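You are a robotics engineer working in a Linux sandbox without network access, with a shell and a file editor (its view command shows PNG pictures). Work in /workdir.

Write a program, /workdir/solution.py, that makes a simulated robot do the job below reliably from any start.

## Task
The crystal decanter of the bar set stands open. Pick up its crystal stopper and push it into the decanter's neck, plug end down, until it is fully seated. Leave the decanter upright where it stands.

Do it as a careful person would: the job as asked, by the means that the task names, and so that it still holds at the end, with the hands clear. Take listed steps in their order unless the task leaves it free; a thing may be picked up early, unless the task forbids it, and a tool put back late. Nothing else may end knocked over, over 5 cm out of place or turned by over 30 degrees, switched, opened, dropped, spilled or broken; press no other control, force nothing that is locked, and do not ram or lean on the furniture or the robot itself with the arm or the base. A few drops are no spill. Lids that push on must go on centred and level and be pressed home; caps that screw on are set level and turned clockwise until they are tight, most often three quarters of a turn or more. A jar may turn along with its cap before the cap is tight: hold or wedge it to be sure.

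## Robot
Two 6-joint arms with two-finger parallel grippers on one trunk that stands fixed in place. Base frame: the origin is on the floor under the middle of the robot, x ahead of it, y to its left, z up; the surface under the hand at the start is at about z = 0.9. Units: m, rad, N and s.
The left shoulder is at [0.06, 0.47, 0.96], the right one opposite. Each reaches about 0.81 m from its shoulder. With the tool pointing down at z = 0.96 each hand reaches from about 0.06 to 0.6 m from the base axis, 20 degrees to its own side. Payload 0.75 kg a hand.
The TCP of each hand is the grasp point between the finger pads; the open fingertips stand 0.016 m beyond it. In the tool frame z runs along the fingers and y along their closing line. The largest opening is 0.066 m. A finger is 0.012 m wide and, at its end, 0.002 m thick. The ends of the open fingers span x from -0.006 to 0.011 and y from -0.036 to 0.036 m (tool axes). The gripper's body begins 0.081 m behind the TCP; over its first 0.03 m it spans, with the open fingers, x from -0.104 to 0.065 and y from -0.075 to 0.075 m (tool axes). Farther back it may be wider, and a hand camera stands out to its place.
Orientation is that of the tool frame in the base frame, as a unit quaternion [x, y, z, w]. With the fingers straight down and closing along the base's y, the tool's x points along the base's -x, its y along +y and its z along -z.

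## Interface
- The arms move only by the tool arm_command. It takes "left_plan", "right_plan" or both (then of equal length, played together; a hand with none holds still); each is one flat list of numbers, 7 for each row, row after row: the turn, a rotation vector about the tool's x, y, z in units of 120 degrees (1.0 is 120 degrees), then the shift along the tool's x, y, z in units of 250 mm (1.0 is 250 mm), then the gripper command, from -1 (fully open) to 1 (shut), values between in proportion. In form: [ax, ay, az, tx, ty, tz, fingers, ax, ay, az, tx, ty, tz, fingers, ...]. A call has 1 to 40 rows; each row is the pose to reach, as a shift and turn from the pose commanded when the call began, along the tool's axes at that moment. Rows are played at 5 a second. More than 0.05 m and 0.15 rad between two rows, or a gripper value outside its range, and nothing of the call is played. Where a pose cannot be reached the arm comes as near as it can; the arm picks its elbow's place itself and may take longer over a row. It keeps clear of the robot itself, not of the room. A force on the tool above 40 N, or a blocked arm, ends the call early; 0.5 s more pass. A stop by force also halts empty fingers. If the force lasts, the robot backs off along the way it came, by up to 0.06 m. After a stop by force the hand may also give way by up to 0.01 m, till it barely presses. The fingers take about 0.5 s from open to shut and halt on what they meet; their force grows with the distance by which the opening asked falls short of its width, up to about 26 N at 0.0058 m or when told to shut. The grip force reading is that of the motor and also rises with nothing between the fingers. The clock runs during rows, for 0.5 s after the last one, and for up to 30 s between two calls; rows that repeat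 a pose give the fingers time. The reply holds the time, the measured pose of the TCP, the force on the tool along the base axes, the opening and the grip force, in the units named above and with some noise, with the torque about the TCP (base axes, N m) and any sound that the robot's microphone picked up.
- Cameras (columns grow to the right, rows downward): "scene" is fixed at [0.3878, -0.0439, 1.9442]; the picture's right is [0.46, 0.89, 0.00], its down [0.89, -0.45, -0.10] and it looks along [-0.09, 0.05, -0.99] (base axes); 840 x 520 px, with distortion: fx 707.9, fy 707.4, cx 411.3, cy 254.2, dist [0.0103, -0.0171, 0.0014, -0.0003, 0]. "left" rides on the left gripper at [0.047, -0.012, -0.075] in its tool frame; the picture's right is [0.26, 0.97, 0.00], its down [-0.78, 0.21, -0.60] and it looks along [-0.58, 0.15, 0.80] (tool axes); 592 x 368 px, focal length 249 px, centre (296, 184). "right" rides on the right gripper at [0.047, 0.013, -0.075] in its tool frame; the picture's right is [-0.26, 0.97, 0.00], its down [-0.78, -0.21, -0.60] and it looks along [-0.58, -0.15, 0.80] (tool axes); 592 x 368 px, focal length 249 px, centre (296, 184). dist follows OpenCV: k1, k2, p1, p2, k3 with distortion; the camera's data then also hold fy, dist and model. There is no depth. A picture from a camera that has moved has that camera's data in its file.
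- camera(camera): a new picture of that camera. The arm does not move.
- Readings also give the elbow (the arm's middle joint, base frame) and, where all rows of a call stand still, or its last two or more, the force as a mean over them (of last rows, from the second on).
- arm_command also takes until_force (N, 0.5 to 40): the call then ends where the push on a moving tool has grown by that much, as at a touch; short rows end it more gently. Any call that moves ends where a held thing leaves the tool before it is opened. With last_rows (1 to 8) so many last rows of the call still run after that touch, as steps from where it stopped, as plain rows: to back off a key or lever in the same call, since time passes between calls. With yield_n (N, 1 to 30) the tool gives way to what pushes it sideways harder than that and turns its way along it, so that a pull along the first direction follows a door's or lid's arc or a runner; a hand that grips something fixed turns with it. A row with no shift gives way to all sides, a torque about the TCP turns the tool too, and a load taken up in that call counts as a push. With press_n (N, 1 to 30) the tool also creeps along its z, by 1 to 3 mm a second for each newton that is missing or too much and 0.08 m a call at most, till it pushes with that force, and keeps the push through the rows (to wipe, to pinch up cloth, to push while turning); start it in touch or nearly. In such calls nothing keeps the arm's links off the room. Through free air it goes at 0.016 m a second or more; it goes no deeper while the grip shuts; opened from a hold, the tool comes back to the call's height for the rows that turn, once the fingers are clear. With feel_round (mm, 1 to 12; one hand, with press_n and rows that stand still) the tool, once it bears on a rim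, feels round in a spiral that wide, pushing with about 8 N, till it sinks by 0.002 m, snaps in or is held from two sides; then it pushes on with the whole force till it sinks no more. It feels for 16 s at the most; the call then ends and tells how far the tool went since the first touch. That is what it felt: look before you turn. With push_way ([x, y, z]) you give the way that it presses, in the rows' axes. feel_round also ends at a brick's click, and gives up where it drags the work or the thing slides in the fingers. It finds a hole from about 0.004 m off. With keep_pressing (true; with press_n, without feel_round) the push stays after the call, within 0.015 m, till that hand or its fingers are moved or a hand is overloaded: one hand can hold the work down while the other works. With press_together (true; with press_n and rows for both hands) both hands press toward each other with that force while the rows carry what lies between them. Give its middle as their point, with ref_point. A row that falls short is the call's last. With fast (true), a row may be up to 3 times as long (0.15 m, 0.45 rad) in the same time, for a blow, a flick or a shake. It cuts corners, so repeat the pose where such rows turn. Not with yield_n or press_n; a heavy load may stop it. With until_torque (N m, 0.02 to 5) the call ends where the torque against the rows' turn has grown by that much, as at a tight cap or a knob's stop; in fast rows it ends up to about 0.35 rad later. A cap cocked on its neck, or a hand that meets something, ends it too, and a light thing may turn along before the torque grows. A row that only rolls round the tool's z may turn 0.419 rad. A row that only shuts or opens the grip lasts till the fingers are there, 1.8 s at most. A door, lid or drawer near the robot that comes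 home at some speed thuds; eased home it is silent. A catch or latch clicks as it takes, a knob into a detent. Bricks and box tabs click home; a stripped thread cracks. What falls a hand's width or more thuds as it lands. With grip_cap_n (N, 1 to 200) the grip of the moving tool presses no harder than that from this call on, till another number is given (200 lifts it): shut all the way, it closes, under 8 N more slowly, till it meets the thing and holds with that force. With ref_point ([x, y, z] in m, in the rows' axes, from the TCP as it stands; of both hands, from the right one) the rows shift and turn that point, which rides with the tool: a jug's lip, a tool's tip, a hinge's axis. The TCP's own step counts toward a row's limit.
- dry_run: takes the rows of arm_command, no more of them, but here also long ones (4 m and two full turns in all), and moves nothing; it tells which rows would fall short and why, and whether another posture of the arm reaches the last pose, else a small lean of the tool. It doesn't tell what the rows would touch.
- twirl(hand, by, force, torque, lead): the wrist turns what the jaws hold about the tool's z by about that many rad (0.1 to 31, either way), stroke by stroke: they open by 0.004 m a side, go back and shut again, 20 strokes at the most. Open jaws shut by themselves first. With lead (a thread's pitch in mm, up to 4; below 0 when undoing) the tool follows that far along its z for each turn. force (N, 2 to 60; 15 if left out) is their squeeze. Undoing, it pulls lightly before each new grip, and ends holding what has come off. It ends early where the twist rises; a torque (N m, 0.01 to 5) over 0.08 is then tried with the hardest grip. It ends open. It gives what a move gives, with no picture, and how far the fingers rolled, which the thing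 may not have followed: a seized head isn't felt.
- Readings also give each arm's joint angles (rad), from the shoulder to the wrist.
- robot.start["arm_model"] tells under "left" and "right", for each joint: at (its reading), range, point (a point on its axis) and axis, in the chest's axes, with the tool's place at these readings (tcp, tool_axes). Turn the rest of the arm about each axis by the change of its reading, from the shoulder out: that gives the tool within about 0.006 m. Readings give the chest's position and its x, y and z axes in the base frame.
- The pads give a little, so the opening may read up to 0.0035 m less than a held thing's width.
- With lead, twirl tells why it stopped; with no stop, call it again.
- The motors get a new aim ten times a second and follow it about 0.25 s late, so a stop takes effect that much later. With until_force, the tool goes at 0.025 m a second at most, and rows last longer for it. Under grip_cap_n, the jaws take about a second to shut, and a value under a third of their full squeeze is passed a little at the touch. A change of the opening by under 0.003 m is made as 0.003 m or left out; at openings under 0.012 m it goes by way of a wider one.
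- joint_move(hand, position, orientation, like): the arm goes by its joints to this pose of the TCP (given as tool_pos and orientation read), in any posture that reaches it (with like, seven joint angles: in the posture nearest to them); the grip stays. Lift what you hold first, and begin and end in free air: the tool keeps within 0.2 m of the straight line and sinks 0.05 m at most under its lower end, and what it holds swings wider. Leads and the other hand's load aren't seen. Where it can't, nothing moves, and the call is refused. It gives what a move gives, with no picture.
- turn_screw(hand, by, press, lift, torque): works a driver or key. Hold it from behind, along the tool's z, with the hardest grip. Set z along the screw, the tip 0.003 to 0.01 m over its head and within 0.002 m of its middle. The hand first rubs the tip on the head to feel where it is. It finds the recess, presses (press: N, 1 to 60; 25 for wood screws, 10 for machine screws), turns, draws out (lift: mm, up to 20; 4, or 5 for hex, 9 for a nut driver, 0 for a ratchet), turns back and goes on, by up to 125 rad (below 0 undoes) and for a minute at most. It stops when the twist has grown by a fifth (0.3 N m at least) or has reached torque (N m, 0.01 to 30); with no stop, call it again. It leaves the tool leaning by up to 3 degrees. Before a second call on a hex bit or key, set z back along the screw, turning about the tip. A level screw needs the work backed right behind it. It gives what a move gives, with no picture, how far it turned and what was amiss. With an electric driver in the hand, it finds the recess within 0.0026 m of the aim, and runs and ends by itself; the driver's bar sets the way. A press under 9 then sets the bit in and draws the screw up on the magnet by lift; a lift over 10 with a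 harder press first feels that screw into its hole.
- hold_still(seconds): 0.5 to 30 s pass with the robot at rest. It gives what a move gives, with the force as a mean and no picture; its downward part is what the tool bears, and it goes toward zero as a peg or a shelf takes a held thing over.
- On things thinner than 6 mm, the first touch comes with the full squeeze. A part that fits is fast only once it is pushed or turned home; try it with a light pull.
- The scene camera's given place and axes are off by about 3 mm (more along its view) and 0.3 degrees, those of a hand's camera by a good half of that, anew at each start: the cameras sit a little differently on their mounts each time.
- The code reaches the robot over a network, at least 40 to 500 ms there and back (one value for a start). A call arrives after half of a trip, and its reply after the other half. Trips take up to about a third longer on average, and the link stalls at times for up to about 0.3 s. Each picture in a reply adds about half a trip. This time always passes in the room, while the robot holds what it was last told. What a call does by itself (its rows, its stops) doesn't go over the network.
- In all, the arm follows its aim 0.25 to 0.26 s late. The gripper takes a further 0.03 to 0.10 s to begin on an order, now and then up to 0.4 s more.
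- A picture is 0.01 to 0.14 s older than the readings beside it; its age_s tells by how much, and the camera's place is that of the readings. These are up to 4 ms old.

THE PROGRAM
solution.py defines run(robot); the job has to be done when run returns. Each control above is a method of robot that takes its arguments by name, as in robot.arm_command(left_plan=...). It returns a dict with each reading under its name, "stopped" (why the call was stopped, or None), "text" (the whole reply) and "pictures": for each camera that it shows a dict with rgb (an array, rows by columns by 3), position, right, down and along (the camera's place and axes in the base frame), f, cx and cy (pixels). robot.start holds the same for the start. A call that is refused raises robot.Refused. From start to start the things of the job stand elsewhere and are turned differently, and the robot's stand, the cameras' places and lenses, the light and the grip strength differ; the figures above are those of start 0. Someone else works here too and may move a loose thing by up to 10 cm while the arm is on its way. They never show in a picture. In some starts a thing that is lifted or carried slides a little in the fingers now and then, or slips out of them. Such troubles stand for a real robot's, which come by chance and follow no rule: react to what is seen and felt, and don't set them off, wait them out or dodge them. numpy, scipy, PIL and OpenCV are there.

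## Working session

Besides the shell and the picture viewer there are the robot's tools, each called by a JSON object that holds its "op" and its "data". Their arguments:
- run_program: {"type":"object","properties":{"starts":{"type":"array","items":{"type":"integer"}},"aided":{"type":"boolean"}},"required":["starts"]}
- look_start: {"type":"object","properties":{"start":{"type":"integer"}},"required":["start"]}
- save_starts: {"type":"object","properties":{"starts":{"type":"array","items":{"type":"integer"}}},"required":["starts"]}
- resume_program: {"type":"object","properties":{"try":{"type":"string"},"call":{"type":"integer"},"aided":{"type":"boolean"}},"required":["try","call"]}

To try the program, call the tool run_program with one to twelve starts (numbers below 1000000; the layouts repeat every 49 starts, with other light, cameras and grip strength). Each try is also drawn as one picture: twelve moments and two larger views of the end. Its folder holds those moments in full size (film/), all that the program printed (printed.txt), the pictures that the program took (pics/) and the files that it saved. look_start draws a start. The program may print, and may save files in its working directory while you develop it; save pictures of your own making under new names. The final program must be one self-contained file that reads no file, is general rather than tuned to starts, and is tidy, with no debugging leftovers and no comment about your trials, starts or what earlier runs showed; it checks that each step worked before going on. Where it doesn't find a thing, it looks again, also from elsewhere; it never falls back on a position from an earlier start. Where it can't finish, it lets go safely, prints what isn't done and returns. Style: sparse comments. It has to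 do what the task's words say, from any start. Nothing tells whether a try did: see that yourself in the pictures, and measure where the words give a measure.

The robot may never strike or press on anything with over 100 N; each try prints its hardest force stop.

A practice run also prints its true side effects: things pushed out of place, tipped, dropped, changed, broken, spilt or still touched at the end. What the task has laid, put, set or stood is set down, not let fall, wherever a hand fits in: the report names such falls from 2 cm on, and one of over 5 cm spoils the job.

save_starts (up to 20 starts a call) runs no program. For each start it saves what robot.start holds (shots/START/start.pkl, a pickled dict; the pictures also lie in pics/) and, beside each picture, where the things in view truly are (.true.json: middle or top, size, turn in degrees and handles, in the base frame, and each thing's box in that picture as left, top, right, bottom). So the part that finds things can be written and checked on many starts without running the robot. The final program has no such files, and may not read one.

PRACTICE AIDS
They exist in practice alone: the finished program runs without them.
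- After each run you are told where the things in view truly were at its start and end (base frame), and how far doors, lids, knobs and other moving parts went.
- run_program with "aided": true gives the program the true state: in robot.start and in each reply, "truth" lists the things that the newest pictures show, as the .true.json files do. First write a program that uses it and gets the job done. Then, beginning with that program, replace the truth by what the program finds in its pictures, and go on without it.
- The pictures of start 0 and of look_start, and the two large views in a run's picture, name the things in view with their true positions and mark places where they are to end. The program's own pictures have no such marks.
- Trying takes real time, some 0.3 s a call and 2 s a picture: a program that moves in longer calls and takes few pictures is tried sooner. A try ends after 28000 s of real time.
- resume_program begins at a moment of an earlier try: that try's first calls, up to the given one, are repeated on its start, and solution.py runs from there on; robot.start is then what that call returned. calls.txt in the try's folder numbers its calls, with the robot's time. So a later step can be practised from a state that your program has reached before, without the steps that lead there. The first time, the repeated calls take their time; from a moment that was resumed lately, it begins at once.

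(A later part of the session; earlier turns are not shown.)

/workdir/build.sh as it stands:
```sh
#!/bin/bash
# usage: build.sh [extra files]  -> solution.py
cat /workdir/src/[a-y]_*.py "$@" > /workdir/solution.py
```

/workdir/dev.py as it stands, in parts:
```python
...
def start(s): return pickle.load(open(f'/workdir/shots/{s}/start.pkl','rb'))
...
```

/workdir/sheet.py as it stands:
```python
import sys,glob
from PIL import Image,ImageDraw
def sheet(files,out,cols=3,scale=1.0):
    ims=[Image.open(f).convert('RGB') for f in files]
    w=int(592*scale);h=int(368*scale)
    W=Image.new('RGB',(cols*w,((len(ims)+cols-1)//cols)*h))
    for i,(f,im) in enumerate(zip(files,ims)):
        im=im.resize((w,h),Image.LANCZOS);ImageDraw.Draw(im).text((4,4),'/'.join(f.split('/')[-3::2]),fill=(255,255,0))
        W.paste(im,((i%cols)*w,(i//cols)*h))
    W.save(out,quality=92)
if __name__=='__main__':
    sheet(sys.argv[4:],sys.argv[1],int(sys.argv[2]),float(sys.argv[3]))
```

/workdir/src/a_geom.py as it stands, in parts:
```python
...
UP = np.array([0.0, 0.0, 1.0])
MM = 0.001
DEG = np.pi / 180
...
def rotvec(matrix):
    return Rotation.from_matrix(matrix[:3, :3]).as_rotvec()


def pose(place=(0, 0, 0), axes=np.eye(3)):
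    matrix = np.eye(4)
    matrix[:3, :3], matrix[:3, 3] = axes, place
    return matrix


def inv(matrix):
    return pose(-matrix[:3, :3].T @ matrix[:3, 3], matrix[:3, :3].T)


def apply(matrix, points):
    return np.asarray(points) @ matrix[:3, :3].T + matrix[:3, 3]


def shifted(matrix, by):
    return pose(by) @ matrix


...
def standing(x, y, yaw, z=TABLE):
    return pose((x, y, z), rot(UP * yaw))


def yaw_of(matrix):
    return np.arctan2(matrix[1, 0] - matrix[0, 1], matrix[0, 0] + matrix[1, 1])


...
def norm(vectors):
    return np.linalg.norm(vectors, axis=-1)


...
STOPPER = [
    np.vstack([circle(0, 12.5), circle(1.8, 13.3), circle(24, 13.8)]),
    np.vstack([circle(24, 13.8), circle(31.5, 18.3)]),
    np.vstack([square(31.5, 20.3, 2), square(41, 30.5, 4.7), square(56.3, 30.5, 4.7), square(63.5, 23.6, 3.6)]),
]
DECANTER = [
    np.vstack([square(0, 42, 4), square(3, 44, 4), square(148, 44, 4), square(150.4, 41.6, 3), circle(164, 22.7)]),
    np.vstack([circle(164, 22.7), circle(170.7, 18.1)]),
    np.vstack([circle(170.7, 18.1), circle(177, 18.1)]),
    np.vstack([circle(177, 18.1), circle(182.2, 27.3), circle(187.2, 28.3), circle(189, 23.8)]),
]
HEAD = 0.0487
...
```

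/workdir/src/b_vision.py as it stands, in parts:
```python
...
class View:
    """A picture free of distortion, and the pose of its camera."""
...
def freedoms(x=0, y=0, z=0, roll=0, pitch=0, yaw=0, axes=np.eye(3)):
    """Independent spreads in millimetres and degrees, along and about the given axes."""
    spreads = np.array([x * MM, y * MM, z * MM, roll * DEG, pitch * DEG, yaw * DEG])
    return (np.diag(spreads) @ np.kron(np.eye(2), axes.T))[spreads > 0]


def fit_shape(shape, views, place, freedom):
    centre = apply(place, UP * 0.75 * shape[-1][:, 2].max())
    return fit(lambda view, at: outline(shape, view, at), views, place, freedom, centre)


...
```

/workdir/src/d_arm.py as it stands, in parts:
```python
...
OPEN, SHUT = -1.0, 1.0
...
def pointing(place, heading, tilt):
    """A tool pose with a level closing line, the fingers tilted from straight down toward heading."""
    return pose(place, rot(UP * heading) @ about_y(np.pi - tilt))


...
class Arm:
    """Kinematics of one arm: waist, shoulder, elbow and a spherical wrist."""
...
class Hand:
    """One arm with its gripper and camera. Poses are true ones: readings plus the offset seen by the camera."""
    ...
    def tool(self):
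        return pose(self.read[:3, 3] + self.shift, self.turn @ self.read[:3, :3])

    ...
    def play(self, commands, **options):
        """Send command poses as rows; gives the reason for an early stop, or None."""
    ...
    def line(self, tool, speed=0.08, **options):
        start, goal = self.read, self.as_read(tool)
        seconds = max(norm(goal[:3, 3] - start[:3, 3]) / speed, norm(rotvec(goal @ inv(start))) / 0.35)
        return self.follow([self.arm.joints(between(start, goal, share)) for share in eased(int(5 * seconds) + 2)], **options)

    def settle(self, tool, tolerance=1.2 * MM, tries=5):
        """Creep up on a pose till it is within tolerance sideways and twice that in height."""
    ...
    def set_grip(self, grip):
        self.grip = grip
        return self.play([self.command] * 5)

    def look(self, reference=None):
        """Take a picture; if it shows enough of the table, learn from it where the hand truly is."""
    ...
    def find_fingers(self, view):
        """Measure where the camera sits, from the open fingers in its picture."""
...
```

```bash
cd /workdir && cat > x2.py <<'E'

np.set_printoptions(precision=1,suppress=True,linewidth=200)
def tru(robot,cam='scene'):
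    r=robot.camera(camera=cam)
    T={t['name']:t for t in r['truth']}
    return T,View(r['pictures'][cam])
def show(P): return np.r_[P[:3,3]*1000,rotvec(P)/DEG]
def run(robot):
    T={t['name']:t for t in robot.start['truth']}
    print(T['crystal stopper'],T['crystal decanter'])
    scene=View(robot.start['pictures']['scene'])
    t=T['crystal stopper'];S,sc=fit_shape(STOPPER,[scene],standing(*t['centre'][:2],0),freedoms(6,6,yaw=4));print('S',show(S),sc)
    t=T['crystal decanter'];D,sc=fit_shape(DECANTER,[scene],standing(*t['centre'][:2],t['yaw']*DEG),freedoms(6,6,yaw=4));print('D',show(D),sc)
    H=Hand(robot,'left')
    v=H.look(scene);print(v.placed,H.find_fingers(v),show(H.mount))
    tilt=40*DEG
    G=lambda back:pointing(apply(S,UP*HEAD),yaw_of(S),tilt)@pose((0,0,-back))
    H.line(shifted(G(.1),UP*.05),.15)
    views=[]
    for back in (.1,.06,.06,.03,0):
        H.line(G(back),.04)
        print(' first',show(inv(G(back))@H.tool))
        H.settle(G(back))
        print(' settled',show(inv(G(back))@H.tool))
        v=H.look(scene);views.append(v)
        S2,sc=fit_shape(STOPPER,[v],S,freedoms(3,3,yaw=2))
        S,sc2=fit_shape(STOPPER,views,S,freedoms(3,3,yaw=2))
        print(back,v.placed,H.shift*1000,rotvec(H.turn)/DEG,'single',show(S2),round(sc,2),'all',show(S),round(sc2,2))
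        print(' err',show(inv(G(back))@H.tool))
    H.set_grip(SHUT);print('width',H.width,H.force)
    v=H.look(scene);print(v.placed,show(inv(G(0))@H.tool))
    print(tru(robot)[0].get('crystal stopper'))
    H.line(shifted(H.tool,UP*.06),.05);print('width',H.width,H.force)
    v=H.look(scene);print(v.placed,show(H.tool))
    print(tru(robot)[0].get('crystal stopper'))
    H.line(pointing((S[0,3],S[1,3],1.17),0,tilt),.08);print('width',H.width,H.force)
    v=H.look(scene);print(v.placed,show(H.tool))
    print(tru(robot)[0].get('crystal stopper'))
    r=D[:3,3]-H.arm.shoulder;head=np.arctan2(r[1],r[0])
    for d in (.1,.05,0):
        H.line(pointing((D[0,3]-d*np.cos(head),D[1,3]-d*np.sin(head),1.165),head,tilt),.08);print('width',H.width,H.force)
        v=H.look(scene);print(v.placed,show(H.tool),H.shift*1000,rotvec(H.turn)/DEG)
        print(tru(robot)[0].get('crystal stopper'))
E
./build.sh x2.py
```

```text
(no output)
```

{"op": "run_program", "data": {"starts": [39], "aided": true}}

```text
start 39: the program ran to its end; ended at 41 s after 32 calls; force stops 0; side effects: decanter/cap is still touched; picture: runs/009_start39/film.png
truly, at the start (base frame, m): crystal decanter middle [0.346, 0.053, 0.994], turned 119.0 degrees; crystal stopper middle [0.43, 0.2, 0.932], turned -90.0 degrees
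truly, at the end (base frame, m): crystal decanter middle [0.346, 0.053, 0.994], turned 119.0 degrees; crystal stopper middle [0.347, 0.054, 1.146], turned -146.0 degrees; leather coaster middle [0.681, -0.017, 0.911], turned -90.0 degrees
truly, parts that move: tablet lid turns from 0 (shut) to 126 (open) degrees: 126.5 at the start, 126.5 to 126.5 on the way, 126.5 at the end
[-2.7 -0.7  0.8  0.  -0.8 -1. ]
 first [ 0.1  0.5  0.7 -0.1 -0.2  0. ]
 settled [ 0.1  0.5  0.7 -0.1 -0.2  0. ]
0.06 True [ 5.6 -5.8  0.1] [1.  0.1 1.3] single [431.2 191.4 900.    0.    0.   -0.5] 0.47 all [431.2 191.3 900.    0.    0.   -0.5] 0.46
 err [ 0.1  0.5  0.9 -0.  -0.1  0.1]
 first [ 1.   0.8 -0.8 -0.6  0.3 -0. ]
 settled [-0.6 -1.  -0.5  0.1 -0.1  0.2]
0.06 True [ 5.5 -5.9  0. ] [1.1 0.1 1.4] single [431.2 191.3 900.    0.    0.   -0.5] 0.47 all [431.2 191.3 900.    0.    0.   -0.5] 0.46
 err [-0.5 -1.1 -0.5  0.  -0.1  0.2]
 first [ 0.5 -0.5  1.6  0.  -0.1  0.2]
 settled [ 0.5 -0.5  1.6  0.  -0.1  0.2]
0.03 True [ 5.9 -6.   0.4] [1.1 0.3 1.5] single [431.5 191.3 900.    0.    0.   -0.3] 0.46 all [431.3 191.3 900.    0.    0.   -0.4] 0.46
 err [ 0.1 -0.6  1.5  0.   0.   0.2]
 first [ 0.8  1.1  0.8 -0.1  0.3  0.1]
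 settled [-0.3 -0.9 -0.5  0.2  0.  -0. ]
0 True [ 3.1 -4.5  3. ] [1.3 1.  1.9] single [432.6 194.3 900.    0.    0.   -0. ] 0.19 all [431.5 191.3 900.    0.    0.   -0.7] 0.37
 err [ 0.4  0.5 -4.4 -0.4  0.8 -0.4]
width 0.0603 [-1.8  5.3 -0.7]
True [-0.6 -2.4 -0.6  0.2 -0.1 -0.6]
{'name': 'crystal stopper', 'centre': [0.43, 0.197, 0.932], 'size': [0.061, 0.061, 0.064], 'yaw': -90.0, 'tilt': 0, 'foot_top_z': [0.9, 0.964]}
width 0.0603 [  0.9   0.  -12.5]
True [ 429.8  188.  1001.3    0.3  140.8    0.2]
{'name': 'crystal stopper', 'centre': [0.428, 0.197, 0.985], 'size': [0.061, 0.061, 0.064], 'yaw': -90.0, 'tilt': 1, 'foot_top_z': [0.952, 1.017]}
width 0.0603 [-10.1  11.7 -13.7]
False [ 430.9  192.5 1171.2   -0.   139.9   -0.1]
{'name': 'crystal stopper', 'centre': [0.427, 0.201, 1.154], 'size': [0.061, 0.061, 0.064], 'yaw': -90.0, 'tilt': 1, 'foot_top_z': [1.122, 1.186]}
width 0.0603 [  8.8 -11.5   8. ]
True [ 289.3  127.8 1166.1   68.1  126.   -24.8] [ 3.5 -7.3 -2.5] [1.5 0.9 0.7]
{'name': 'crystal stopper', 'centre': [0.288, 0.137, 1.148], 'size': [0.061, 0.061, 0.064], 'yaw': -147.0, 'tilt': 0, 'foot_top_z': [1.116, 1.18]}
width 0.0603 [ -7.   12.2 -13.6]
True [ 319.1   88.8 1162.6   66.5  125.5  -24.1] [ 1.7 -5.3 -4.4] [1.2 0.5 0.7]
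{'name': 'crystal stopper', 'centre': [0.32, 0.096, 1.147], 'size': [0.061, 0.061, 0.064], 'yaw': -145.0, 'tilt': 1, 'foot_top_z': [1.115, 1.179]}
width 0.0603 [ -9.9  13.4 -14.6]
True [ 348.8   44.9 1164.2   67.4  126.8  -24.5] [ 3.6 -7.  -2.8] [1.5 0.8 0.6]
{'name': 'crystal stopper', 'centre': [0.347, 0.054, 1.146], 'size': [0.061, 0.061, 0.064], 'yaw': -146.0, 'tilt': 1, 'foot_top_z': [1.114, 1.179]}
```

```bash
cd /workdir && head -c 1500 runs/009_start39/printed.txt; cat runs/009_start39/calls.txt | cut -c1-150; ls runs/009_start39/pics; python3 sheet.py pics/a.jpg 3 0.9 runs/009_start39/pics/*_left.png
```

```text
{'name': 'crystal stopper', 'centre': [0.43, 0.2, 0.932], 'size': [0.061, 0.061, 0.064], 'yaw': -90.0, 'tilt': 0, 'foot_top_z': [0.9, 0.963]} {'name': 'crystal decanter', 'centre': [0.346, 0.053, 0.994], 'size': [0.088, 0.088, 0.189], 'yaw': 119.0, 'tilt': 0, 'foot_top_z': [0.9, 1.089]}
S [431.  192.  900.    0.    0.    0.1] 0.4026021361351013
D [347.7  46.1 900.    0.    0.  119. ] 0.30229005217552185
True True [ 48.4 -12.3 -73.9 -31.3 -24.1  72.6]
 first [ 0.3 -0.5 -0.6  0.3 -0.2  0.2]
 settled [ 0.3 -0.5 -0.6  0.3 -0.2  0.2]
0.1 True [ 5.5 -6.2  0.2] [1.  0.1 1.5] single [431.2 191.  900.    0.    0.   -0.4] 0.47 all [431.2 191.  900.    0.    0.   -0.4] 0.47
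 err [-2.7 -0.7  0.8  0.  -0.8 -1. ]
 first [ 0.1  0.5  0.7 -0.1 -0.2  0. ]
 settled [ 0.1  0.5  0.7 -0.1 -0.2  0. ]
0.06 True [ 5.6 -5.8  0.1] [1.  0.1 1.3] single [431.2 191.4 900.    0.    0.   -0.5] 0.47 all [431.2 191.3 900.    0.    0.   -0.5] 0.46
 err [ 0.1  0.5  0.9 -0.  -0.1  0.1]
 first [ 1.   0.8 -0.8 -0.6  0.3 -0. ]
 settled [-0.6 -1.  -0.5  0.1 -0.1  0.2]
0.06 True [ 5.5 -5.9  0. ] [1.1 0.1 1.4] single [431.2 191.3 900.    0.    0.   -0.5] 0.47 all [431.2 191.3 900.    0.    0.   -0.5] 0.46
 err [-0.5 -1.1 -0.5  0.  -0.1  0.2]
 first [ 0.5 -0.5  1.6  0.  -0.1  0.2]
 settled [ 0.5 -0.5  1.6  0.  -0.1  0.2]
0.03 True [ 5.9 -6.   0.4] [1.1 0.3 1.5] single [431.5 191.3 900.    0.    0.   -0.3] 0.46 all [431.3 191.3 900.    0.    0.   -0.4] 0.46
 err [ 0.1 -0.6  1.5  0.   0.   0.2]
 first [ 0.8  1.1  0.8 -0.1 0.2 s camera
2 4.1 s arm_command
3 6.6 s arm_command
4 6.8 s camera
5 9.4 s arm_command
6 9.6 s camera
7 11.5 s arm_command
8 12.8 s arm_command
9 12.9 s camera
10 15.5 s arm_command
11 15.6 s camera
12 18.1 s arm_command
13 19.4 s arm_command
14 19.6 s camera
15 22.1 s arm_command
16 22.3 s camera
17 22.9 s camera
18 25.3 s arm_command
19 25.5 s camera
20 26.1 s camera
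21 29.5 s arm_command
22 29.6 s camera
23 30.2 s camera
24 34.2 s arm_command
25 34.4 s camera
26 35.0 s camera
27 37.0 s arm_command
28 37.2 s camera
29 37.8 s camera
30 39.8 s arm_command
31 40.0 s camera
32 40.6 s camera
000_left.json
000_left.png
000_right.json
000_right.png
000_scene.json
000_scene.png
001_left.json
001_left.png
005_left.json
005_left.png
007_left.json
007_left.png
011_left.json
011_left.png
013_left.json
013_left.png
017_left.json
017_left.png
019_left.json
019_left.png
020_scene.json
020_scene.png
022_left.json
022_left.png
023_scene.json
023_scene.png
025_left.json
025_left.png
026_scene.json
026_scene.png
028_left.json
028_left.png
029_scene.json
029_scene.png
031_left.json
031_left.png
032_scene.json
032_scene.png
034_left.json
034_left.png
035_scene.json
035_scene.png
```

View /workdir/pics/a.jpg

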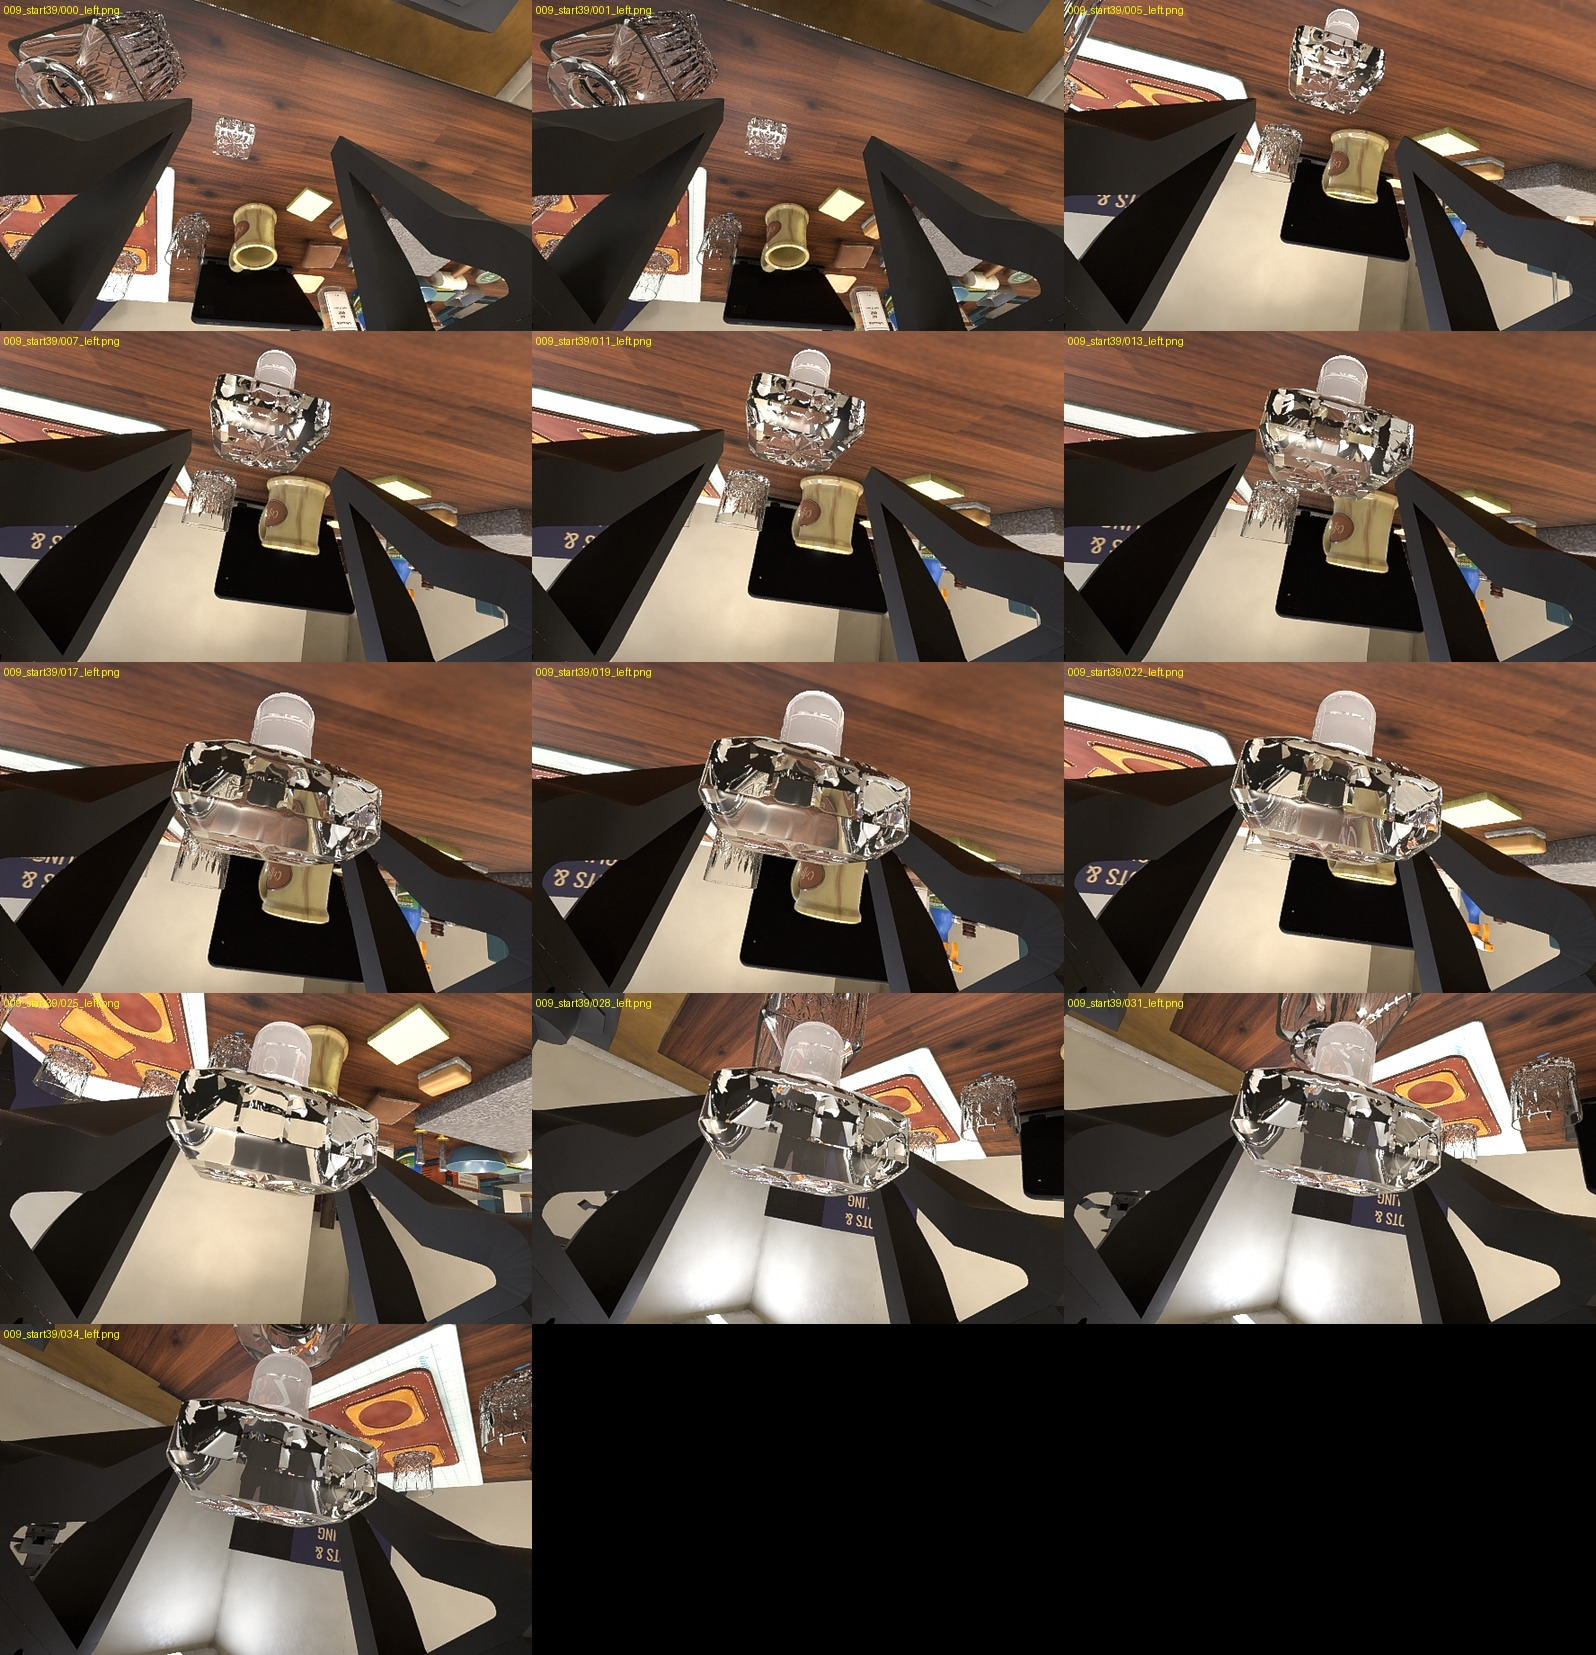

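```bash
cd /workdir && cat > xh.py <<'E'

np.set_printoptions(precision=1,suppress=True,linewidth=200)
def tru(robot,cam='scene'):
    r=robot.camera(camera=cam)
    T={t['name']:t for t in r['truth']}
    return ' '.join('%s %s yaw %s tilt %s'%(k[8:11],T[k]['centre'],T[k].get('yaw'),T[k].get('tilt')) for k in ('crystal stopper','crystal decanter') if k in T)
def show(P): return np.r_[P[:3,3]*1000,rotvec(P)/DEG]
def spy(robot):
    f=robot.arm_command
    class R:
        def __getattr__(s,k): return getattr(robot,k)
        def arm_command(s,**k):
            r=f(**k);s.last=r
            extra=[l for l in r['text'].split('\n') if not l.startswith(('left_','right_','clock','chest'))]
            if extra: print('  TEXT',' | '.join(extra)[:600])
            return r
    return R()
E
cat > x3.py <<'E'
def run(robot):
    robot=spy(robot)
    H=Hand.__new__(Hand);H.robot=robot;H.name='left'
    import pickle
    H.arm=Arm(robot.start,'left') if 'arm_model' in robot.start else None
    print(robot.start.keys())
E
./build.sh xh.py x3.py
```

```text
(no output)
```

{"op": "resume_program", "data": {"try": "009_start39", "call": 30, "aided": true}}

```text
start 39: the program ran to its end; ended at 40 s after 0 calls; force stops 0; side effects: decanter/cap is still touched; picture: runs/010_start39/film.png
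truly, at the start (base frame, m): crystal decanter middle [0.346, 0.053, 0.994], turned 119.0 degrees; crystal stopper middle [0.43, 0.2, 0.932], turned -90.0 degrees
truly, at the end (base frame, m): crystal decanter middle [0.346, 0.053, 0.994], turned 119.0 degrees; crystal stopper middle [0.347, 0.054, 1.146], turned -146.0 degrees; leather coaster middle [0.681, -0.017, 0.911], turned -90.0 degrees
truly, parts that move: tablet lid turns from 0 (shut) to 126 (open) degrees: 126.5 at the start, 126.5 to 126.5 on the way, 126.5 at the end
dict_keys(['stopped', 'text', 'clock', 'left_tool_pos', 'left_orientation', 'left_wrist_force', 'left_ft_torque', 'left_width', 'left_grasp_force', 'left_joint angles', 'left_elbow', 'right_tool_pos', 'right_orientation', 'right_wrist_force', 'right_ft_torque', 'right_width', 'right_grasp_force', 'right_joint angles', 'right_elbow', "left joints allow a turn about the tool's z of", 'chest position', 'chest axes', 'truth', 'pictures', 'arm_model'])
```

```bash
cd /workdir && cat > x3.py <<'E'
def run(robot):
    print(robot.start['pictures'].keys())
    if 'left' not in robot.start['pictures']: robot.start['pictures']['left']=robot.camera(camera='left')['pictures']['left']
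    robot=spy(robot)
    H=Hand(robot,'left');H.grip=SHUT
    T0=H.tool
    print(show(T0))
    for d in (15,25,32,39,46,53,60):
        st=H.line(shifted(T0,-UP*d*MM),.03)
        print(d,st,(H.tool-T0)[:3,3]*1000,rotvec(H.tool@inv(T0))/DEG,'cmd',(H.command-T0)[:3,3]*1000,H.force,tru(robot))
    H.look()
    for n in (10,20,30):
        way=H.command[:3,:3].T@-UP
        st=H.play([H.command]*15,press_n=n,push_way=way.tolist())
        print(n,st,(H.tool-T0)[:3,3]*1000,rotvec(H.tool@inv(T0))/DEG,H.force,tru(robot))
    H.look()
    print(robot.last['text'])
E
./build.sh xh.py x3.py
```

```text
(no output)
```

{"op": "resume_program", "data": {"try": "009_start39", "call": 30, "aided": true}}

```text
start 39: the program ran to its end; ended at 63 s after 23 calls; force stops 1, the hardest at 40 N; side effects: decanter/cap is still touched; picture: runs/011_start39/film.png
truly, at the start (base frame, m): crystal decanter middle [0.346, 0.053, 0.994], turned 119.0 degrees; crystal stopper middle [0.43, 0.2, 0.932], turned -90.0 degrees
truly, at the end (base frame, m): crystal decanter middle [0.346, 0.053, 0.994], turned 119.0 degrees; crystal stopper middle [0.346, 0.053, 1.099], turned -146.0 degrees; leather coaster middle [0.681, -0.017, 0.911], turned -90.0 degrees; cut glass tumbler middle [0.722, 0.151, 0.947], turned -82.0 degrees; stoneware mug middle [0.682, 0.293, 0.955], turned -90.0 degrees
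2] [-1.  -0.5 -0.3] cmd [ -2.3   6.2 -35.5] [  7.2 -12.8  10.7] sto [0.346, 0.053, 1.1] yaw -146.0 tilt 0 dec [0.346, 0.053, 0.994] yaw 119.0 tilt 0
  TEXT left joints allow a turn about the tool's z of: [2.967, -2.967] | heard: snap
60 None [ -0.9   0.1 -47.5] [-1.8 -0.8  0.2] cmd [ -2.7   3.3 -52.9] [ 6.  -9.2 17.3] sto [0.346, 0.053, 1.099] yaw -146.0 tilt 1 dec [0.346, 0.053, 0.994] yaw 119.0 tilt 0
  TEXT left joints allow a turn about the tool's z of: [2.967, -2.967]
10 None [ -1.    0.1 -47.6] [-2.3 -1.2  0.2] [ 7.  -9.3 19.3] sto [0.346, 0.053, 1.099] yaw -146.0 tilt 0 dec [0.346, 0.053, 0.994] yaw 119.0 tilt 0
  TEXT left joints allow a turn about the tool's z of: [2.967, -2.967]
20 None [ -1.    0.  -47.9] [-4.2 -2.6  0.4] [  7.1 -11.7  30.3] sto [0.346, 0.053, 1.099] yaw -146.0 tilt 0 dec [0.346, 0.053, 0.994] yaw 119.0 tilt 0
  TEXT left joints allow a turn about the tool's z of: [2.967, -2.967] | stops so far: 1, the hardest at 40 N | stopped in row 6 (left hand): the force on the tool passed its limit at 40 N (the readings are from after the stop); the commanded pose is now the measured one
30 stopped in row 6 (left hand): the force on the tool passed its limit at 40 N (the readings are from after the stop); the commanded pose is now the measured one [ -1.2   0.1 -47.9] [-5.6 -3.6  0.4] [0.5 1.  0.2] sto [0.346, 0.053, 1.099] yaw -146.0 tilt 0 dec [0.346, 0.053, 0.994] yaw 119.0 tilt 0
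clock: 62.3
left_tool_pos: [0.3439, 0.0521, 1.1191]
left_orientation: [0.431, 0.807, -0.195, 0.353]
left_wrist_force: [0.5, 1.0, 0.2]
left_mean force: [7.04, -12.23, 33.67]
left_ft_torque: [-0.17, 0.05, -0.04]
left_width: 0.0603
left_grasp_force: 32.9
left_joint angles: [0.965, -0.007, 0.0, 1.6, 0.031, 0.717, -0.03]
left_elbow: [0.0931, 0.423, 1.2599]
right_tool_pos: [0.3001, -0.4708, 1.1583]
right_orientation: [0.003, 1.0, -0.001, -0.004]
right_wrist_force: [0.1, 0.4, 0.0]
right_mean force: [0.11, 0.05, 0.06]
right_ft_torque: [0.05, 0.0, 0.01]
right_width: 0.066
right_grasp_force: 0.0
right_joint angles: [-0.002, -0.337, 0.0, 1.585, -0.002, 1.901, 0.002]
right_elbow: [0.0171, -0.47, 1.263]
left joints allow a turn about the tool's z of: [2.967, -2.967]
chest position: [-0.0002, -0.0, 0.96]
chest axes: [[1.0, 0.0, 0.0001], [0.0, 1.0, -0.0001], [-0.0001, 0.0001, 1.0]]
stops so far: 1, the hardest at 40 N
stopped in row 6 (left hand): the force on the tool passed its limit at 40 N (the readings are from after the stop); the commanded pose is now the measured one
```

```bash
cd /workdir && head -16 runs/011_start39/printed.txt | cut -c1-220; ls runs/011_start39/pics | grep left.png; python3 sheet.py pics/a.jpg 2 1 runs/011_start39/pics/*_left.png
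```

```text
dict_keys([])
[ 345.1   52.  1167.    67.3  125.1  -25.8]
  TEXT left joints allow a turn about the tool's z of: [2.967, -2.967]
15 None [  1.7  -1.3 -15.6] [ 0.4 -0.   0.1] cmd [-3.1  3.4  0.4] [  8.  -11.5   8. ] sto [0.349, 0.053, 1.13] yaw -146.0 tilt 1 dec [0.346, 0.053, 0.994] yaw 119.0 tilt 0
  TEXT left joints allow a turn about the tool's z of: [2.967, -2.967]
25 None [  1.9  -2.  -32.4] [0.7 0.5 0.2] cmd [-3.1  4.8 -9.3] [ 11.6 -17.1   6.9] sto [0.348, 0.052, 1.114] yaw -146.0 tilt 2 dec [0.346, 0.053, 0.994] yaw 119.0 tilt 0
  TEXT left joints allow a turn about the tool's z of: [2.967, -2.967]
32 None [  1.   -1.1 -34.5] [ 0.4  0.1 -0.5] cmd [ -4.3   6.3 -11.2] [  8.3 -13.8   2.9] sto [0.348, 0.053, 1.112] yaw -146.0 tilt 1 dec [0.346, 0.053, 0.994] yaw 119.0 tilt 0
  TEXT left joints allow a turn about the tool's z of: [2.967, -2.967]
39 None [  0.4   0.  -39. ] [0.3 0.1 0.1] cmd [ -6.    6.2 -16.5] [ 10.2 -13.5   4.5] sto [0.347, 0.054, 1.107] yaw -146.0 tilt 1 dec [0.346, 0.053, 0.994] yaw 119.0 tilt 0
  TEXT left joints allow a turn about the tool's z of: [2.967, -2.967]
46 None [ -1.2  -0.8 -46. ] [-0.  -0.2  0.2] cmd [ -6.9   5.5 -23.5] [ 12.3 -15.8   5.2] sto [0.346, 0.053, 1.1] yaw -146.0 tilt 1 dec [0.346, 0.053, 0.994] yaw 119.0 tilt 0
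  TEXT left joints allow a turn about the tool's z of: [2.967, -2.967]
53 None [ -0.4  -0.1 -46.2] [-1.  -0.5 -0.3] cmd [ -2.3   6.2 -35.5] [  7.2 -12.8  10.7] sto [0.346, 0.053, 1.1] yaw -146.0 tilt 0 dec [0.346, 0.053, 0.994] yaw 119.0 tilt 0
  TEXT left joints allow a turn about the tool's z of: [2.967, -2.967] | heard: snap
60 None [ -0.9   0.1 -47.5] [-1.8 -0.8  0.2] cmd [ -2.7   3.3 -52.9] [ 6.  -9.2 17.3] sto [0.346, 0.053, 1.099] yaw -146.0 tilt 1 dec [0.346, 0.053, 0.994] yaw 119.0 tilt 0
038_left.png
053_left.png
060_left.png
```

View /workdir/runs/011_start39/film.png

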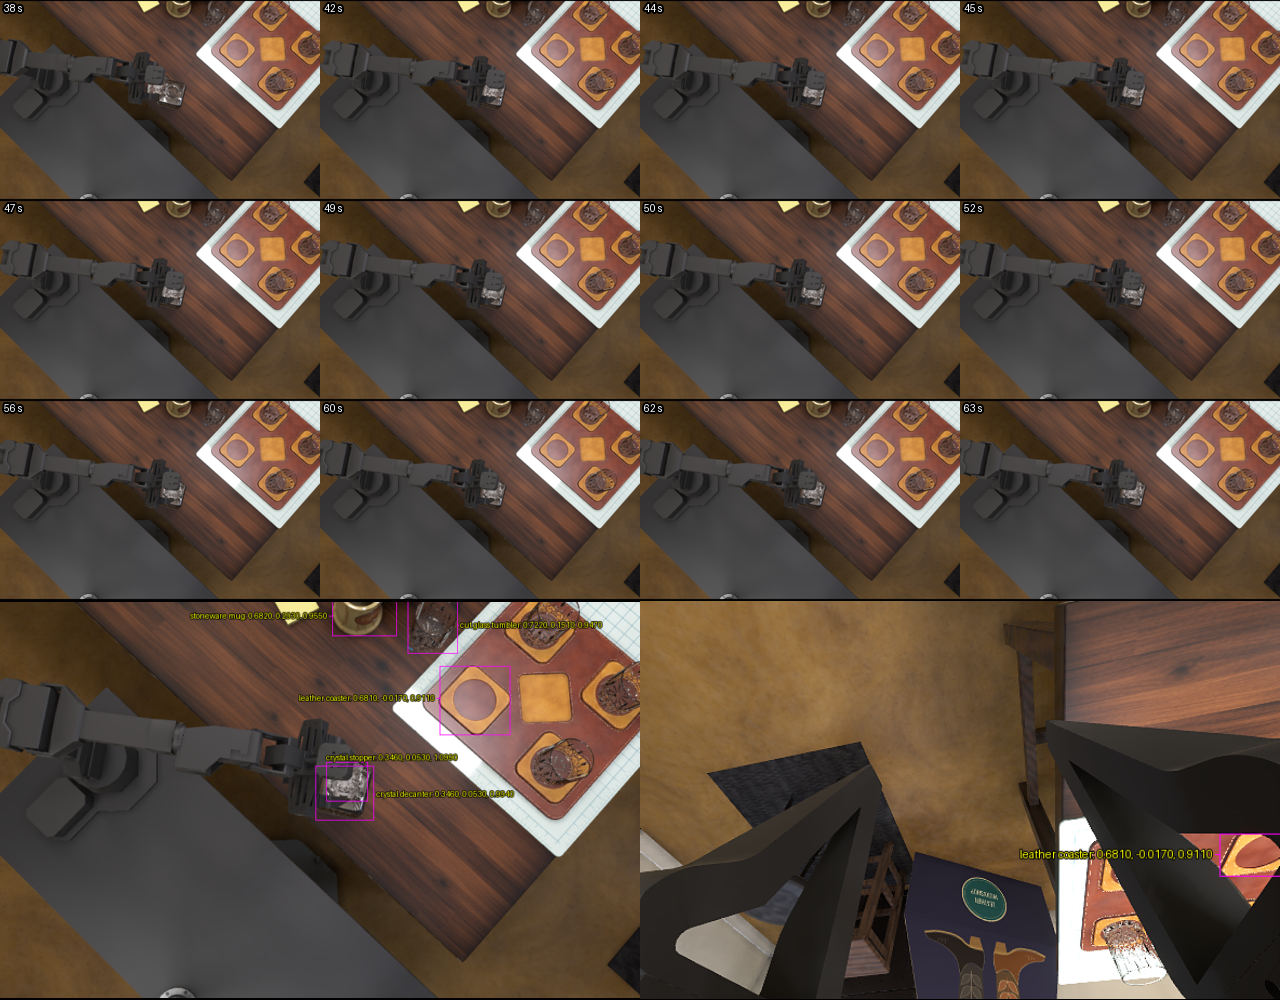

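```bash
cd /workdir && sed -i "s/if not l.startswith(('left_','right_','clock','chest'))/if not l.startswith(('left','right','clock','chest'))/" xh.py && cat > x3.py <<'E'
def run(robot):
    if 'left' not in robot.start['pictures']: robot.start['pictures']['left']=robot.camera(camera='left')['pictures']['left']
    robot=spy(robot)
    H=Hand(robot,'left');H.grip=SHUT
    T0=shifted(H.tool,(-.001,-.001,0))
    r=np.array([.286,-.417,0]);r/=norm(r);t=np.cross(UP,r)
    for off in (4*t,-6*t,4*r,-4*r,7*r,-7*r,9*t):
        T=shifted(T0,off*MM)
        H.line(shifted(T,-UP*10*MM),.05)
        H.settle(shifted(T,-UP*15*MM))
        print('off',off,(H.tool-T0)[:3,3]*1000,tru(robot))
        for d in (44,):
            st=H.line(shifted(T,-UP*d*MM),.015)
            print('  ',d,st,(H.tool-T0)[:3,3]*1000,rotvec(H.tool@inv(T0))/DEG,'cmd',(H.command-T0)[:3,3]*1000,H.force,tru(robot))
        H.line(shifted(H.tool,UP*.035),.03)
    print(tru(robot))
E
./build.sh xh.py x3.py
```

```text
(no output)
```

{"op": "resume_program", "data": {"try": "009_start39", "call": 30, "aided": true}}

```text
start 39: the program ran to its end; ended at 113 s after 53 calls; force stops 0; side effects: decanter/cap is still touched; picture: runs/012_start39/film.png
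truly, at the start (base frame, m): crystal decanter middle [0.346, 0.053, 0.994], turned 119.0 degrees; crystal stopper middle [0.43, 0.2, 0.932], turned -90.0 degrees
truly, at the end (base frame, m): crystal decanter middle [0.346, 0.053, 0.994], turned 119.0 degrees; crystal stopper middle [0.354, 0.058, 1.142], turned -146.0 degrees; leather coaster middle [0.681, -0.017, 0.911], turned -90.0 degrees; cut glass tumbler middle [0.722, 0.151, 0.947], turned -82.0 degrees; stoneware mug middle [0.682, 0.293, 0.955], turned -90.0 degrees
off [ 3.3  2.3 -0. ] [  3.    3.1 -15.3] sto [0.349, 0.056, 1.131] yaw -146.0 tilt 1 dec [0.346, 0.053, 0.994] yaw 119.0 tilt 0
   44 None [  2.5   3.9 -25.6] [-2.  -1.4 -0.3] cmd [ -1.1   8.9 -20. ] [  7.9 -12.6  13.2] sto [0.349, 0.056, 1.12] yaw -146.0 tilt 2 dec [0.346, 0.053, 0.994] yaw 119.0 tilt 0
off [-4.9 -3.4  0. ] [ -4.3  -3.7 -15.5] sto [0.342, 0.049, 1.13] yaw -146.0 tilt 1 dec [0.346, 0.053, 0.994] yaw 119.0 tilt 0
   44 None [ -5.1  -2.3 -25.5] [-2.3 -1.5  0.2] cmd [ -9.7   1.5 -25.7] [  8.9 -12.5  16.1] sto [0.341, 0.05, 1.121] yaw -146.0 tilt 2 dec [0.346, 0.053, 0.994] yaw 119.0 tilt 0
off [ 2.3 -3.3  0. ] [  2.4  -3.  -13.8] sto [0.348, 0.05, 1.132] yaw -146.0 tilt 1 dec [0.346, 0.053, 0.994] yaw 119.0 tilt 0
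   44 None [  1.5  -3.2 -25.7] [-1.9 -1.7 -0.1] cmd [ -2.9   0.6 -24.6] [  9.1 -11.8  15.2] sto [0.348, 0.049, 1.12] yaw -146.0 tilt 2 dec [0.346, 0.053, 0.994] yaw 119.0 tilt 0
off [-2.3  3.3 -0. ] [ -3.1   3.4 -16. ] sto [0.343, 0.057, 1.13] yaw -146.0 tilt 1 dec [0.346, 0.053, 0.994] yaw 119.0 tilt 0
   44 None [ -3.5   4.7 -25.3] [-2.2 -1.5  0. ] cmd [ -6.2  10.3 -19.6] [  8.3 -12.9  12.9] sto [0.343, 0.057, 1.121] yaw -146.0 tilt 2 dec [0.346, 0.053, 0.994] yaw 119.0 tilt 0
off [ 4.  -5.8  0. ] [  3.9  -6.  -14.6] sto [0.35, 0.047, 1.132] yaw -146.0 tilt 1 dec [0.346, 0.053, 0.994] yaw 119.0 tilt 0
   44 None [  3.5  -5.1 -25.8] [-1.9 -1.5 -0.1] cmd [ -1.7  -0.8 -23. ] [  9.3 -12.6  14.8] sto [0.35, 0.047, 1.12] yaw -146.0 tilt 1 dec [0.346, 0.053, 0.994] yaw 119.0 tilt 0
off [-4.   5.8 -0. ] [ -3.3   5.  -14.1] sto [0.343, 0.058, 1.132] yaw -146.0 tilt 1 dec [0.346, 0.053, 0.994] yaw 119.0 tilt 0
   44 None [ -3.9   8.2 -25.3] [-2.1 -2.1 -0.2] cmd [ -9.7  11.7 -21.2] [ 10.3 -14.4  14.6] sto [0.343, 0.06, 1.121] yaw -146.0 tilt 2 dec [0.346, 0.053, 0.994] yaw 119.0 tilt 0
off [ 7.4  5.1 -0. ] [  7.2   4.8 -13.3] sto [0.353, 0.058, 1.133] yaw -146.0 tilt 1 dec [0.346, 0.053, 0.994] yaw 119.0 tilt 0
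   44 None [  7.5   5.7 -25.4] [-1.7 -1.3  0. ] cmd [  2.4   9.2 -24.2] [  9.  -10.7  14.7] sto [0.354, 0.058, 1.121] yaw -146.0 tilt 1 dec [0.346, 0.053, 0.994] yaw 119.0 tilt 0
sto [0.354, 0.058, 1.142] yaw -146.0 tilt 1 dec [0.346, 0.053, 0.994] yaw 119.0 tilt 0
```

```bash
cd /workdir && cat $(ls -d runs/* | tail -1)/printed.txt | cut -c1-220
```

```text
off [ 3.3  2.3 -0. ] [  3.    3.1 -15.3] sto [0.349, 0.056, 1.131] yaw -146.0 tilt 1 dec [0.346, 0.053, 0.994] yaw 119.0 tilt 0
   44 None [  2.5   3.9 -25.6] [-2.  -1.4 -0.3] cmd [ -1.1   8.9 -20. ] [  7.9 -12.6  13.2] sto [0.349, 0.056, 1.12] yaw -146.0 tilt 2 dec [0.346, 0.053, 0.994] yaw 119.0 tilt 0
off [-4.9 -3.4  0. ] [ -4.3  -3.7 -15.5] sto [0.342, 0.049, 1.13] yaw -146.0 tilt 1 dec [0.346, 0.053, 0.994] yaw 119.0 tilt 0
   44 None [ -5.1  -2.3 -25.5] [-2.3 -1.5  0.2] cmd [ -9.7   1.5 -25.7] [  8.9 -12.5  16.1] sto [0.341, 0.05, 1.121] yaw -146.0 tilt 2 dec [0.346, 0.053, 0.994] yaw 119.0 tilt 0
off [ 2.3 -3.3  0. ] [  2.4  -3.  -13.8] sto [0.348, 0.05, 1.132] yaw -146.0 tilt 1 dec [0.346, 0.053, 0.994] yaw 119.0 tilt 0
   44 None [  1.5  -3.2 -25.7] [-1.9 -1.7 -0.1] cmd [ -2.9   0.6 -24.6] [  9.1 -11.8  15.2] sto [0.348, 0.049, 1.12] yaw -146.0 tilt 2 dec [0.346, 0.053, 0.994] yaw 119.0 tilt 0
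off [-2.3  3.3 -0. ] [ -3.1   3.4 -16. ] sto [0.343, 0.057, 1.13] yaw -146.0 tilt 1 dec [0.346, 0.053, 0.994] yaw 119.0 tilt 0
   44 None [ -3.5   4.7 -25.3] [-2.2 -1.5  0. ] cmd [ -6.2  10.3 -19.6] [  8.3 -12.9  12.9] sto [0.343, 0.057, 1.121] yaw -146.0 tilt 2 dec [0.346, 0.053, 0.994] yaw 119.0 tilt 0
off [ 4.  -5.8  0. ] [  3.9  -6.  -14.6] sto [0.35, 0.047, 1.132] yaw -146.0 tilt 1 dec [0.346, 0.053, 0.994] yaw 119.0 tilt 0
   44 None [  3.5  -5.1 -25.8] [-1.9 -1.5 -0.1] cmd [ -1.7  -0.8 -23. ] [  9.3 -12.6  14.8] sto [0.35, 0.047, 1.12] yaw -146.0 tilt 1 dec [0.346, 0.053, 0.994] yaw 119.0 tilt 0
off [-4.   5.8 -0. ] [ -3.3   5.  -14.1] sto [0.343, 0.058, 1.132] yaw -146.0 tilt 1 dec [0.346, 0.053, 0.994] yaw 119.0 tilt 0
   44 None [ -3.9   8.2 -25.3] [-2.1 -2.1 -0.2] cmd [ -9.7  11.7 -21.2] [ 10.3 -14.4  14.6] sto [0.343, 0.06, 1.121] yaw -146.0 tilt 2 dec [0.346, 0.053, 0.994] yaw 119.0 tilt 0
off [ 7.4  5.1 -0. ] [  7.2   4.8 -13.3] sto [0.353, 0.058, 1.133] yaw -146.0 tilt 1 dec [0.346, 0.053, 0.994] yaw 119.0 tilt 0
   44 None [  7.5   5.7 -25.4] [-1.7 -1.3  0. ] cmd [  2.4   9.2 -24.2] [  9.  -10.7  14.7] sto [0.354, 0.058, 1.121] yaw -146.0 tilt 1 dec [0.346, 0.053, 0.994] yaw 119.0 tilt 0
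sto [0.354, 0.058, 1.142] yaw -146.0 tilt 1 dec [0.346, 0.053, 0.994] yaw 119.0 tilt 0
```

```bash
cd /workdir && cat > x3.py <<'E'
def run(robot):
    if 'left' not in robot.start['pictures']: robot.start['pictures']['left']=robot.camera(camera='left')['pictures']['left']
    robot=spy(robot)
    H=Hand(robot,'left');H.grip=SHUT
    T0=shifted(H.tool,(-.001,-.001,0))
    r=np.array([.286,-.417,0]);r/=norm(r);t=np.cross(UP,r)
    for off in (2.5*t,-2.5*t,2.5*r,-2.5*r,-3.2*t,3.2*r,6*t):
        T=shifted(T0,off*MM)
        H.line(shifted(T,-UP*10*MM),.05)
        H.settle(shifted(T,-UP*15*MM),.6*MM)
        print('off',off,(H.tool-T0)[:3,3]*1000,tru(robot))
        for d in (40,):
            st=H.line(shifted(T,-UP*d*MM),.015)
            print('  ',d,st,(H.tool-T0)[:3,3]*1000,rotvec(H.tool@inv(T0))/DEG,'cmd',(H.command-T0)[:3,3]*1000,H.force,tru(robot))
        if norm(off)<5: H.line(shifted(H.tool,UP*.03),.03)
    way=H.command[:3,:3].T@-UP
    st=H.play([H.command]*5,press_n=12,push_way=way.tolist(),feel_round=9)
    print(st,(H.tool-T0)[:3,3]*1000,rotvec(H.tool@inv(T0))/DEG,H.force,tru(robot),robot.last['clock'])
E
./build.sh xh.py x3.py
```

```text
(no output)
```

{"op": "resume_program", "data": {"try": "009_start39", "call": 30, "aided": true}}

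```text
start 39: the program ran to its end; ended at 144 s after 71 calls; force stops 0; side effects: decanter/cap is still touched; picture: runs/013_start39/film.png
truly, at the start (base frame, m): crystal decanter middle [0.346, 0.053, 0.994], turned 119.0 degrees; crystal stopper middle [0.43, 0.2, 0.932], turned -90.0 degrees
truly, at the end (base frame, m): crystal decanter middle [0.346, 0.054, 0.994], turned 119.0 degrees; crystal stopper middle [0.346, 0.054, 1.099], turned -145.0 degrees; leather coaster middle [0.681, -0.017, 0.911], turned -90.0 degrees; cut glass tumbler middle [0.722, 0.151, 0.947], turned -82.0 degrees; stoneware mug middle [0.682, 0.293, 0.955], turned -90.0 degrees
40 None [  1.8   1.9 -25.9] [-1.8 -1.4 -0.3] cmd [ -2.4   8.1 -15.3] [  8.9 -14.2  11.1] sto [0.348, 0.054, 1.12] yaw -146.0 tilt 1 dec [0.346, 0.053, 0.994] yaw 119.0 tilt 0
off [-2.1 -1.4  0. ] [ -3.4  -3.  -14.7] sto [0.342, 0.05, 1.131] yaw -146.0 tilt 1 dec [0.346, 0.053, 0.994] yaw 119.0 tilt 0
   40 None [ -3.   -0.1 -25.8] [-2.  -0.8  0.3] cmd [ -5.8   6.7 -17.2] [  8.1 -14.2  12.4] sto [0.343, 0.052, 1.12] yaw -146.0 tilt 1 dec [0.346, 0.053, 0.994] yaw 119.0 tilt 0
off [ 1.4 -2.1  0. ] [  0.5  -3.  -14.2] sto [0.347, 0.05, 1.132] yaw -146.0 tilt 1 dec [0.346, 0.053, 0.994] yaw 119.0 tilt 0
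   40 None [  2.   -0.6 -25.8] [-1.6 -1.  -0.2] cmd [ -1.8   5.8 -16.2] [  9.1 -16.2  11.9] sto [0.348, 0.052, 1.12] yaw -146.0 tilt 1 dec [0.346, 0.053, 0.994] yaw 119.0 tilt 0
off [-1.4  2.1 -0. ] [ -0.8   2.3 -13.1] sto [0.345, 0.055, 1.133] yaw -146.0 tilt 1 dec [0.346, 0.053, 0.994] yaw 119.0 tilt 0
   40 None [ -0.1   1.8 -37.8] [-0.4  0.   0.3] cmd [ -5.    9.1 -17.4] [ 10.  -17.3   6.2] sto [0.346, 0.055, 1.108] yaw -146.0 tilt 1 dec [0.346, 0.053, 0.994] yaw 119.0 tilt 0
off [-2.6 -1.8  0. ] [ -2.5  -1.1 -17.2] sto [0.343, 0.052, 1.129] yaw -145.0 tilt 1 dec [0.346, 0.053, 0.994] yaw 119.0 tilt 0
   40 None [ -2.9  -0.7 -25.4] [-1.4 -1.1 -0. ] cmd [ -7.4   5.2 -16. ] [  9.5 -14.8  12.4] sto [0.343, 0.052, 1.12] yaw -146.0 tilt 1 dec [0.346, 0.053, 0.994] yaw 119.0 tilt 0
off [ 1.8 -2.6  0. ] [  2.9  -3.5 -12.9] sto [0.349, 0.049, 1.133] yaw -146.0 tilt 0 dec [0.346, 0.053, 0.994] yaw 119.0 tilt 0
   40 None [  2.1  -2.  -25.8] [-1.9 -1.3 -0.3] cmd [ -3.1   2.9 -21.9] [  8.1 -12.4  12.7] sto [0.348, 0.05, 1.12] yaw -146.0 tilt 2 dec [0.346, 0.053, 0.994] yaw 119.0 tilt 0
off [ 4.9  3.4 -0. ] [  4.8   3.6 -14.6] sto [0.351, 0.057, 1.131] yaw -146.0 tilt 1 dec [0.346, 0.053, 0.994] yaw 119.0 tilt 0
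   40 None [  4.8   4.1 -25.4] [-1.6 -1.3  0.1] cmd [  0.3   9.7 -16. ] [  9.5 -14.5  11.8] sto [0.351, 0.056, 1.121] yaw -146.0 tilt 1 dec [0.346, 0.053, 0.994] yaw 119.0 tilt 0
  TEXT the left tool went since the first touch: [-0.0052, -0.0023, -0.0228] | heard: snap | stopped in row 5 (left hand): it sank and bears again, or is held from two sides; the commanded pose is now the measured one
stopped in row 5 (left hand): it sank and bears again, or is held from two sides; the commanded pose is now the measured one [ -0.6   2.3 -48.1] [-5.1 -3.1  0.9] [ 0.1 -3.   0.3] sto [0.346, 0.054, 1.099] yaw -145.0 tilt 0 dec [0.346, 0.054, 0.994] yaw 119.0 tilt 0 143.4
```

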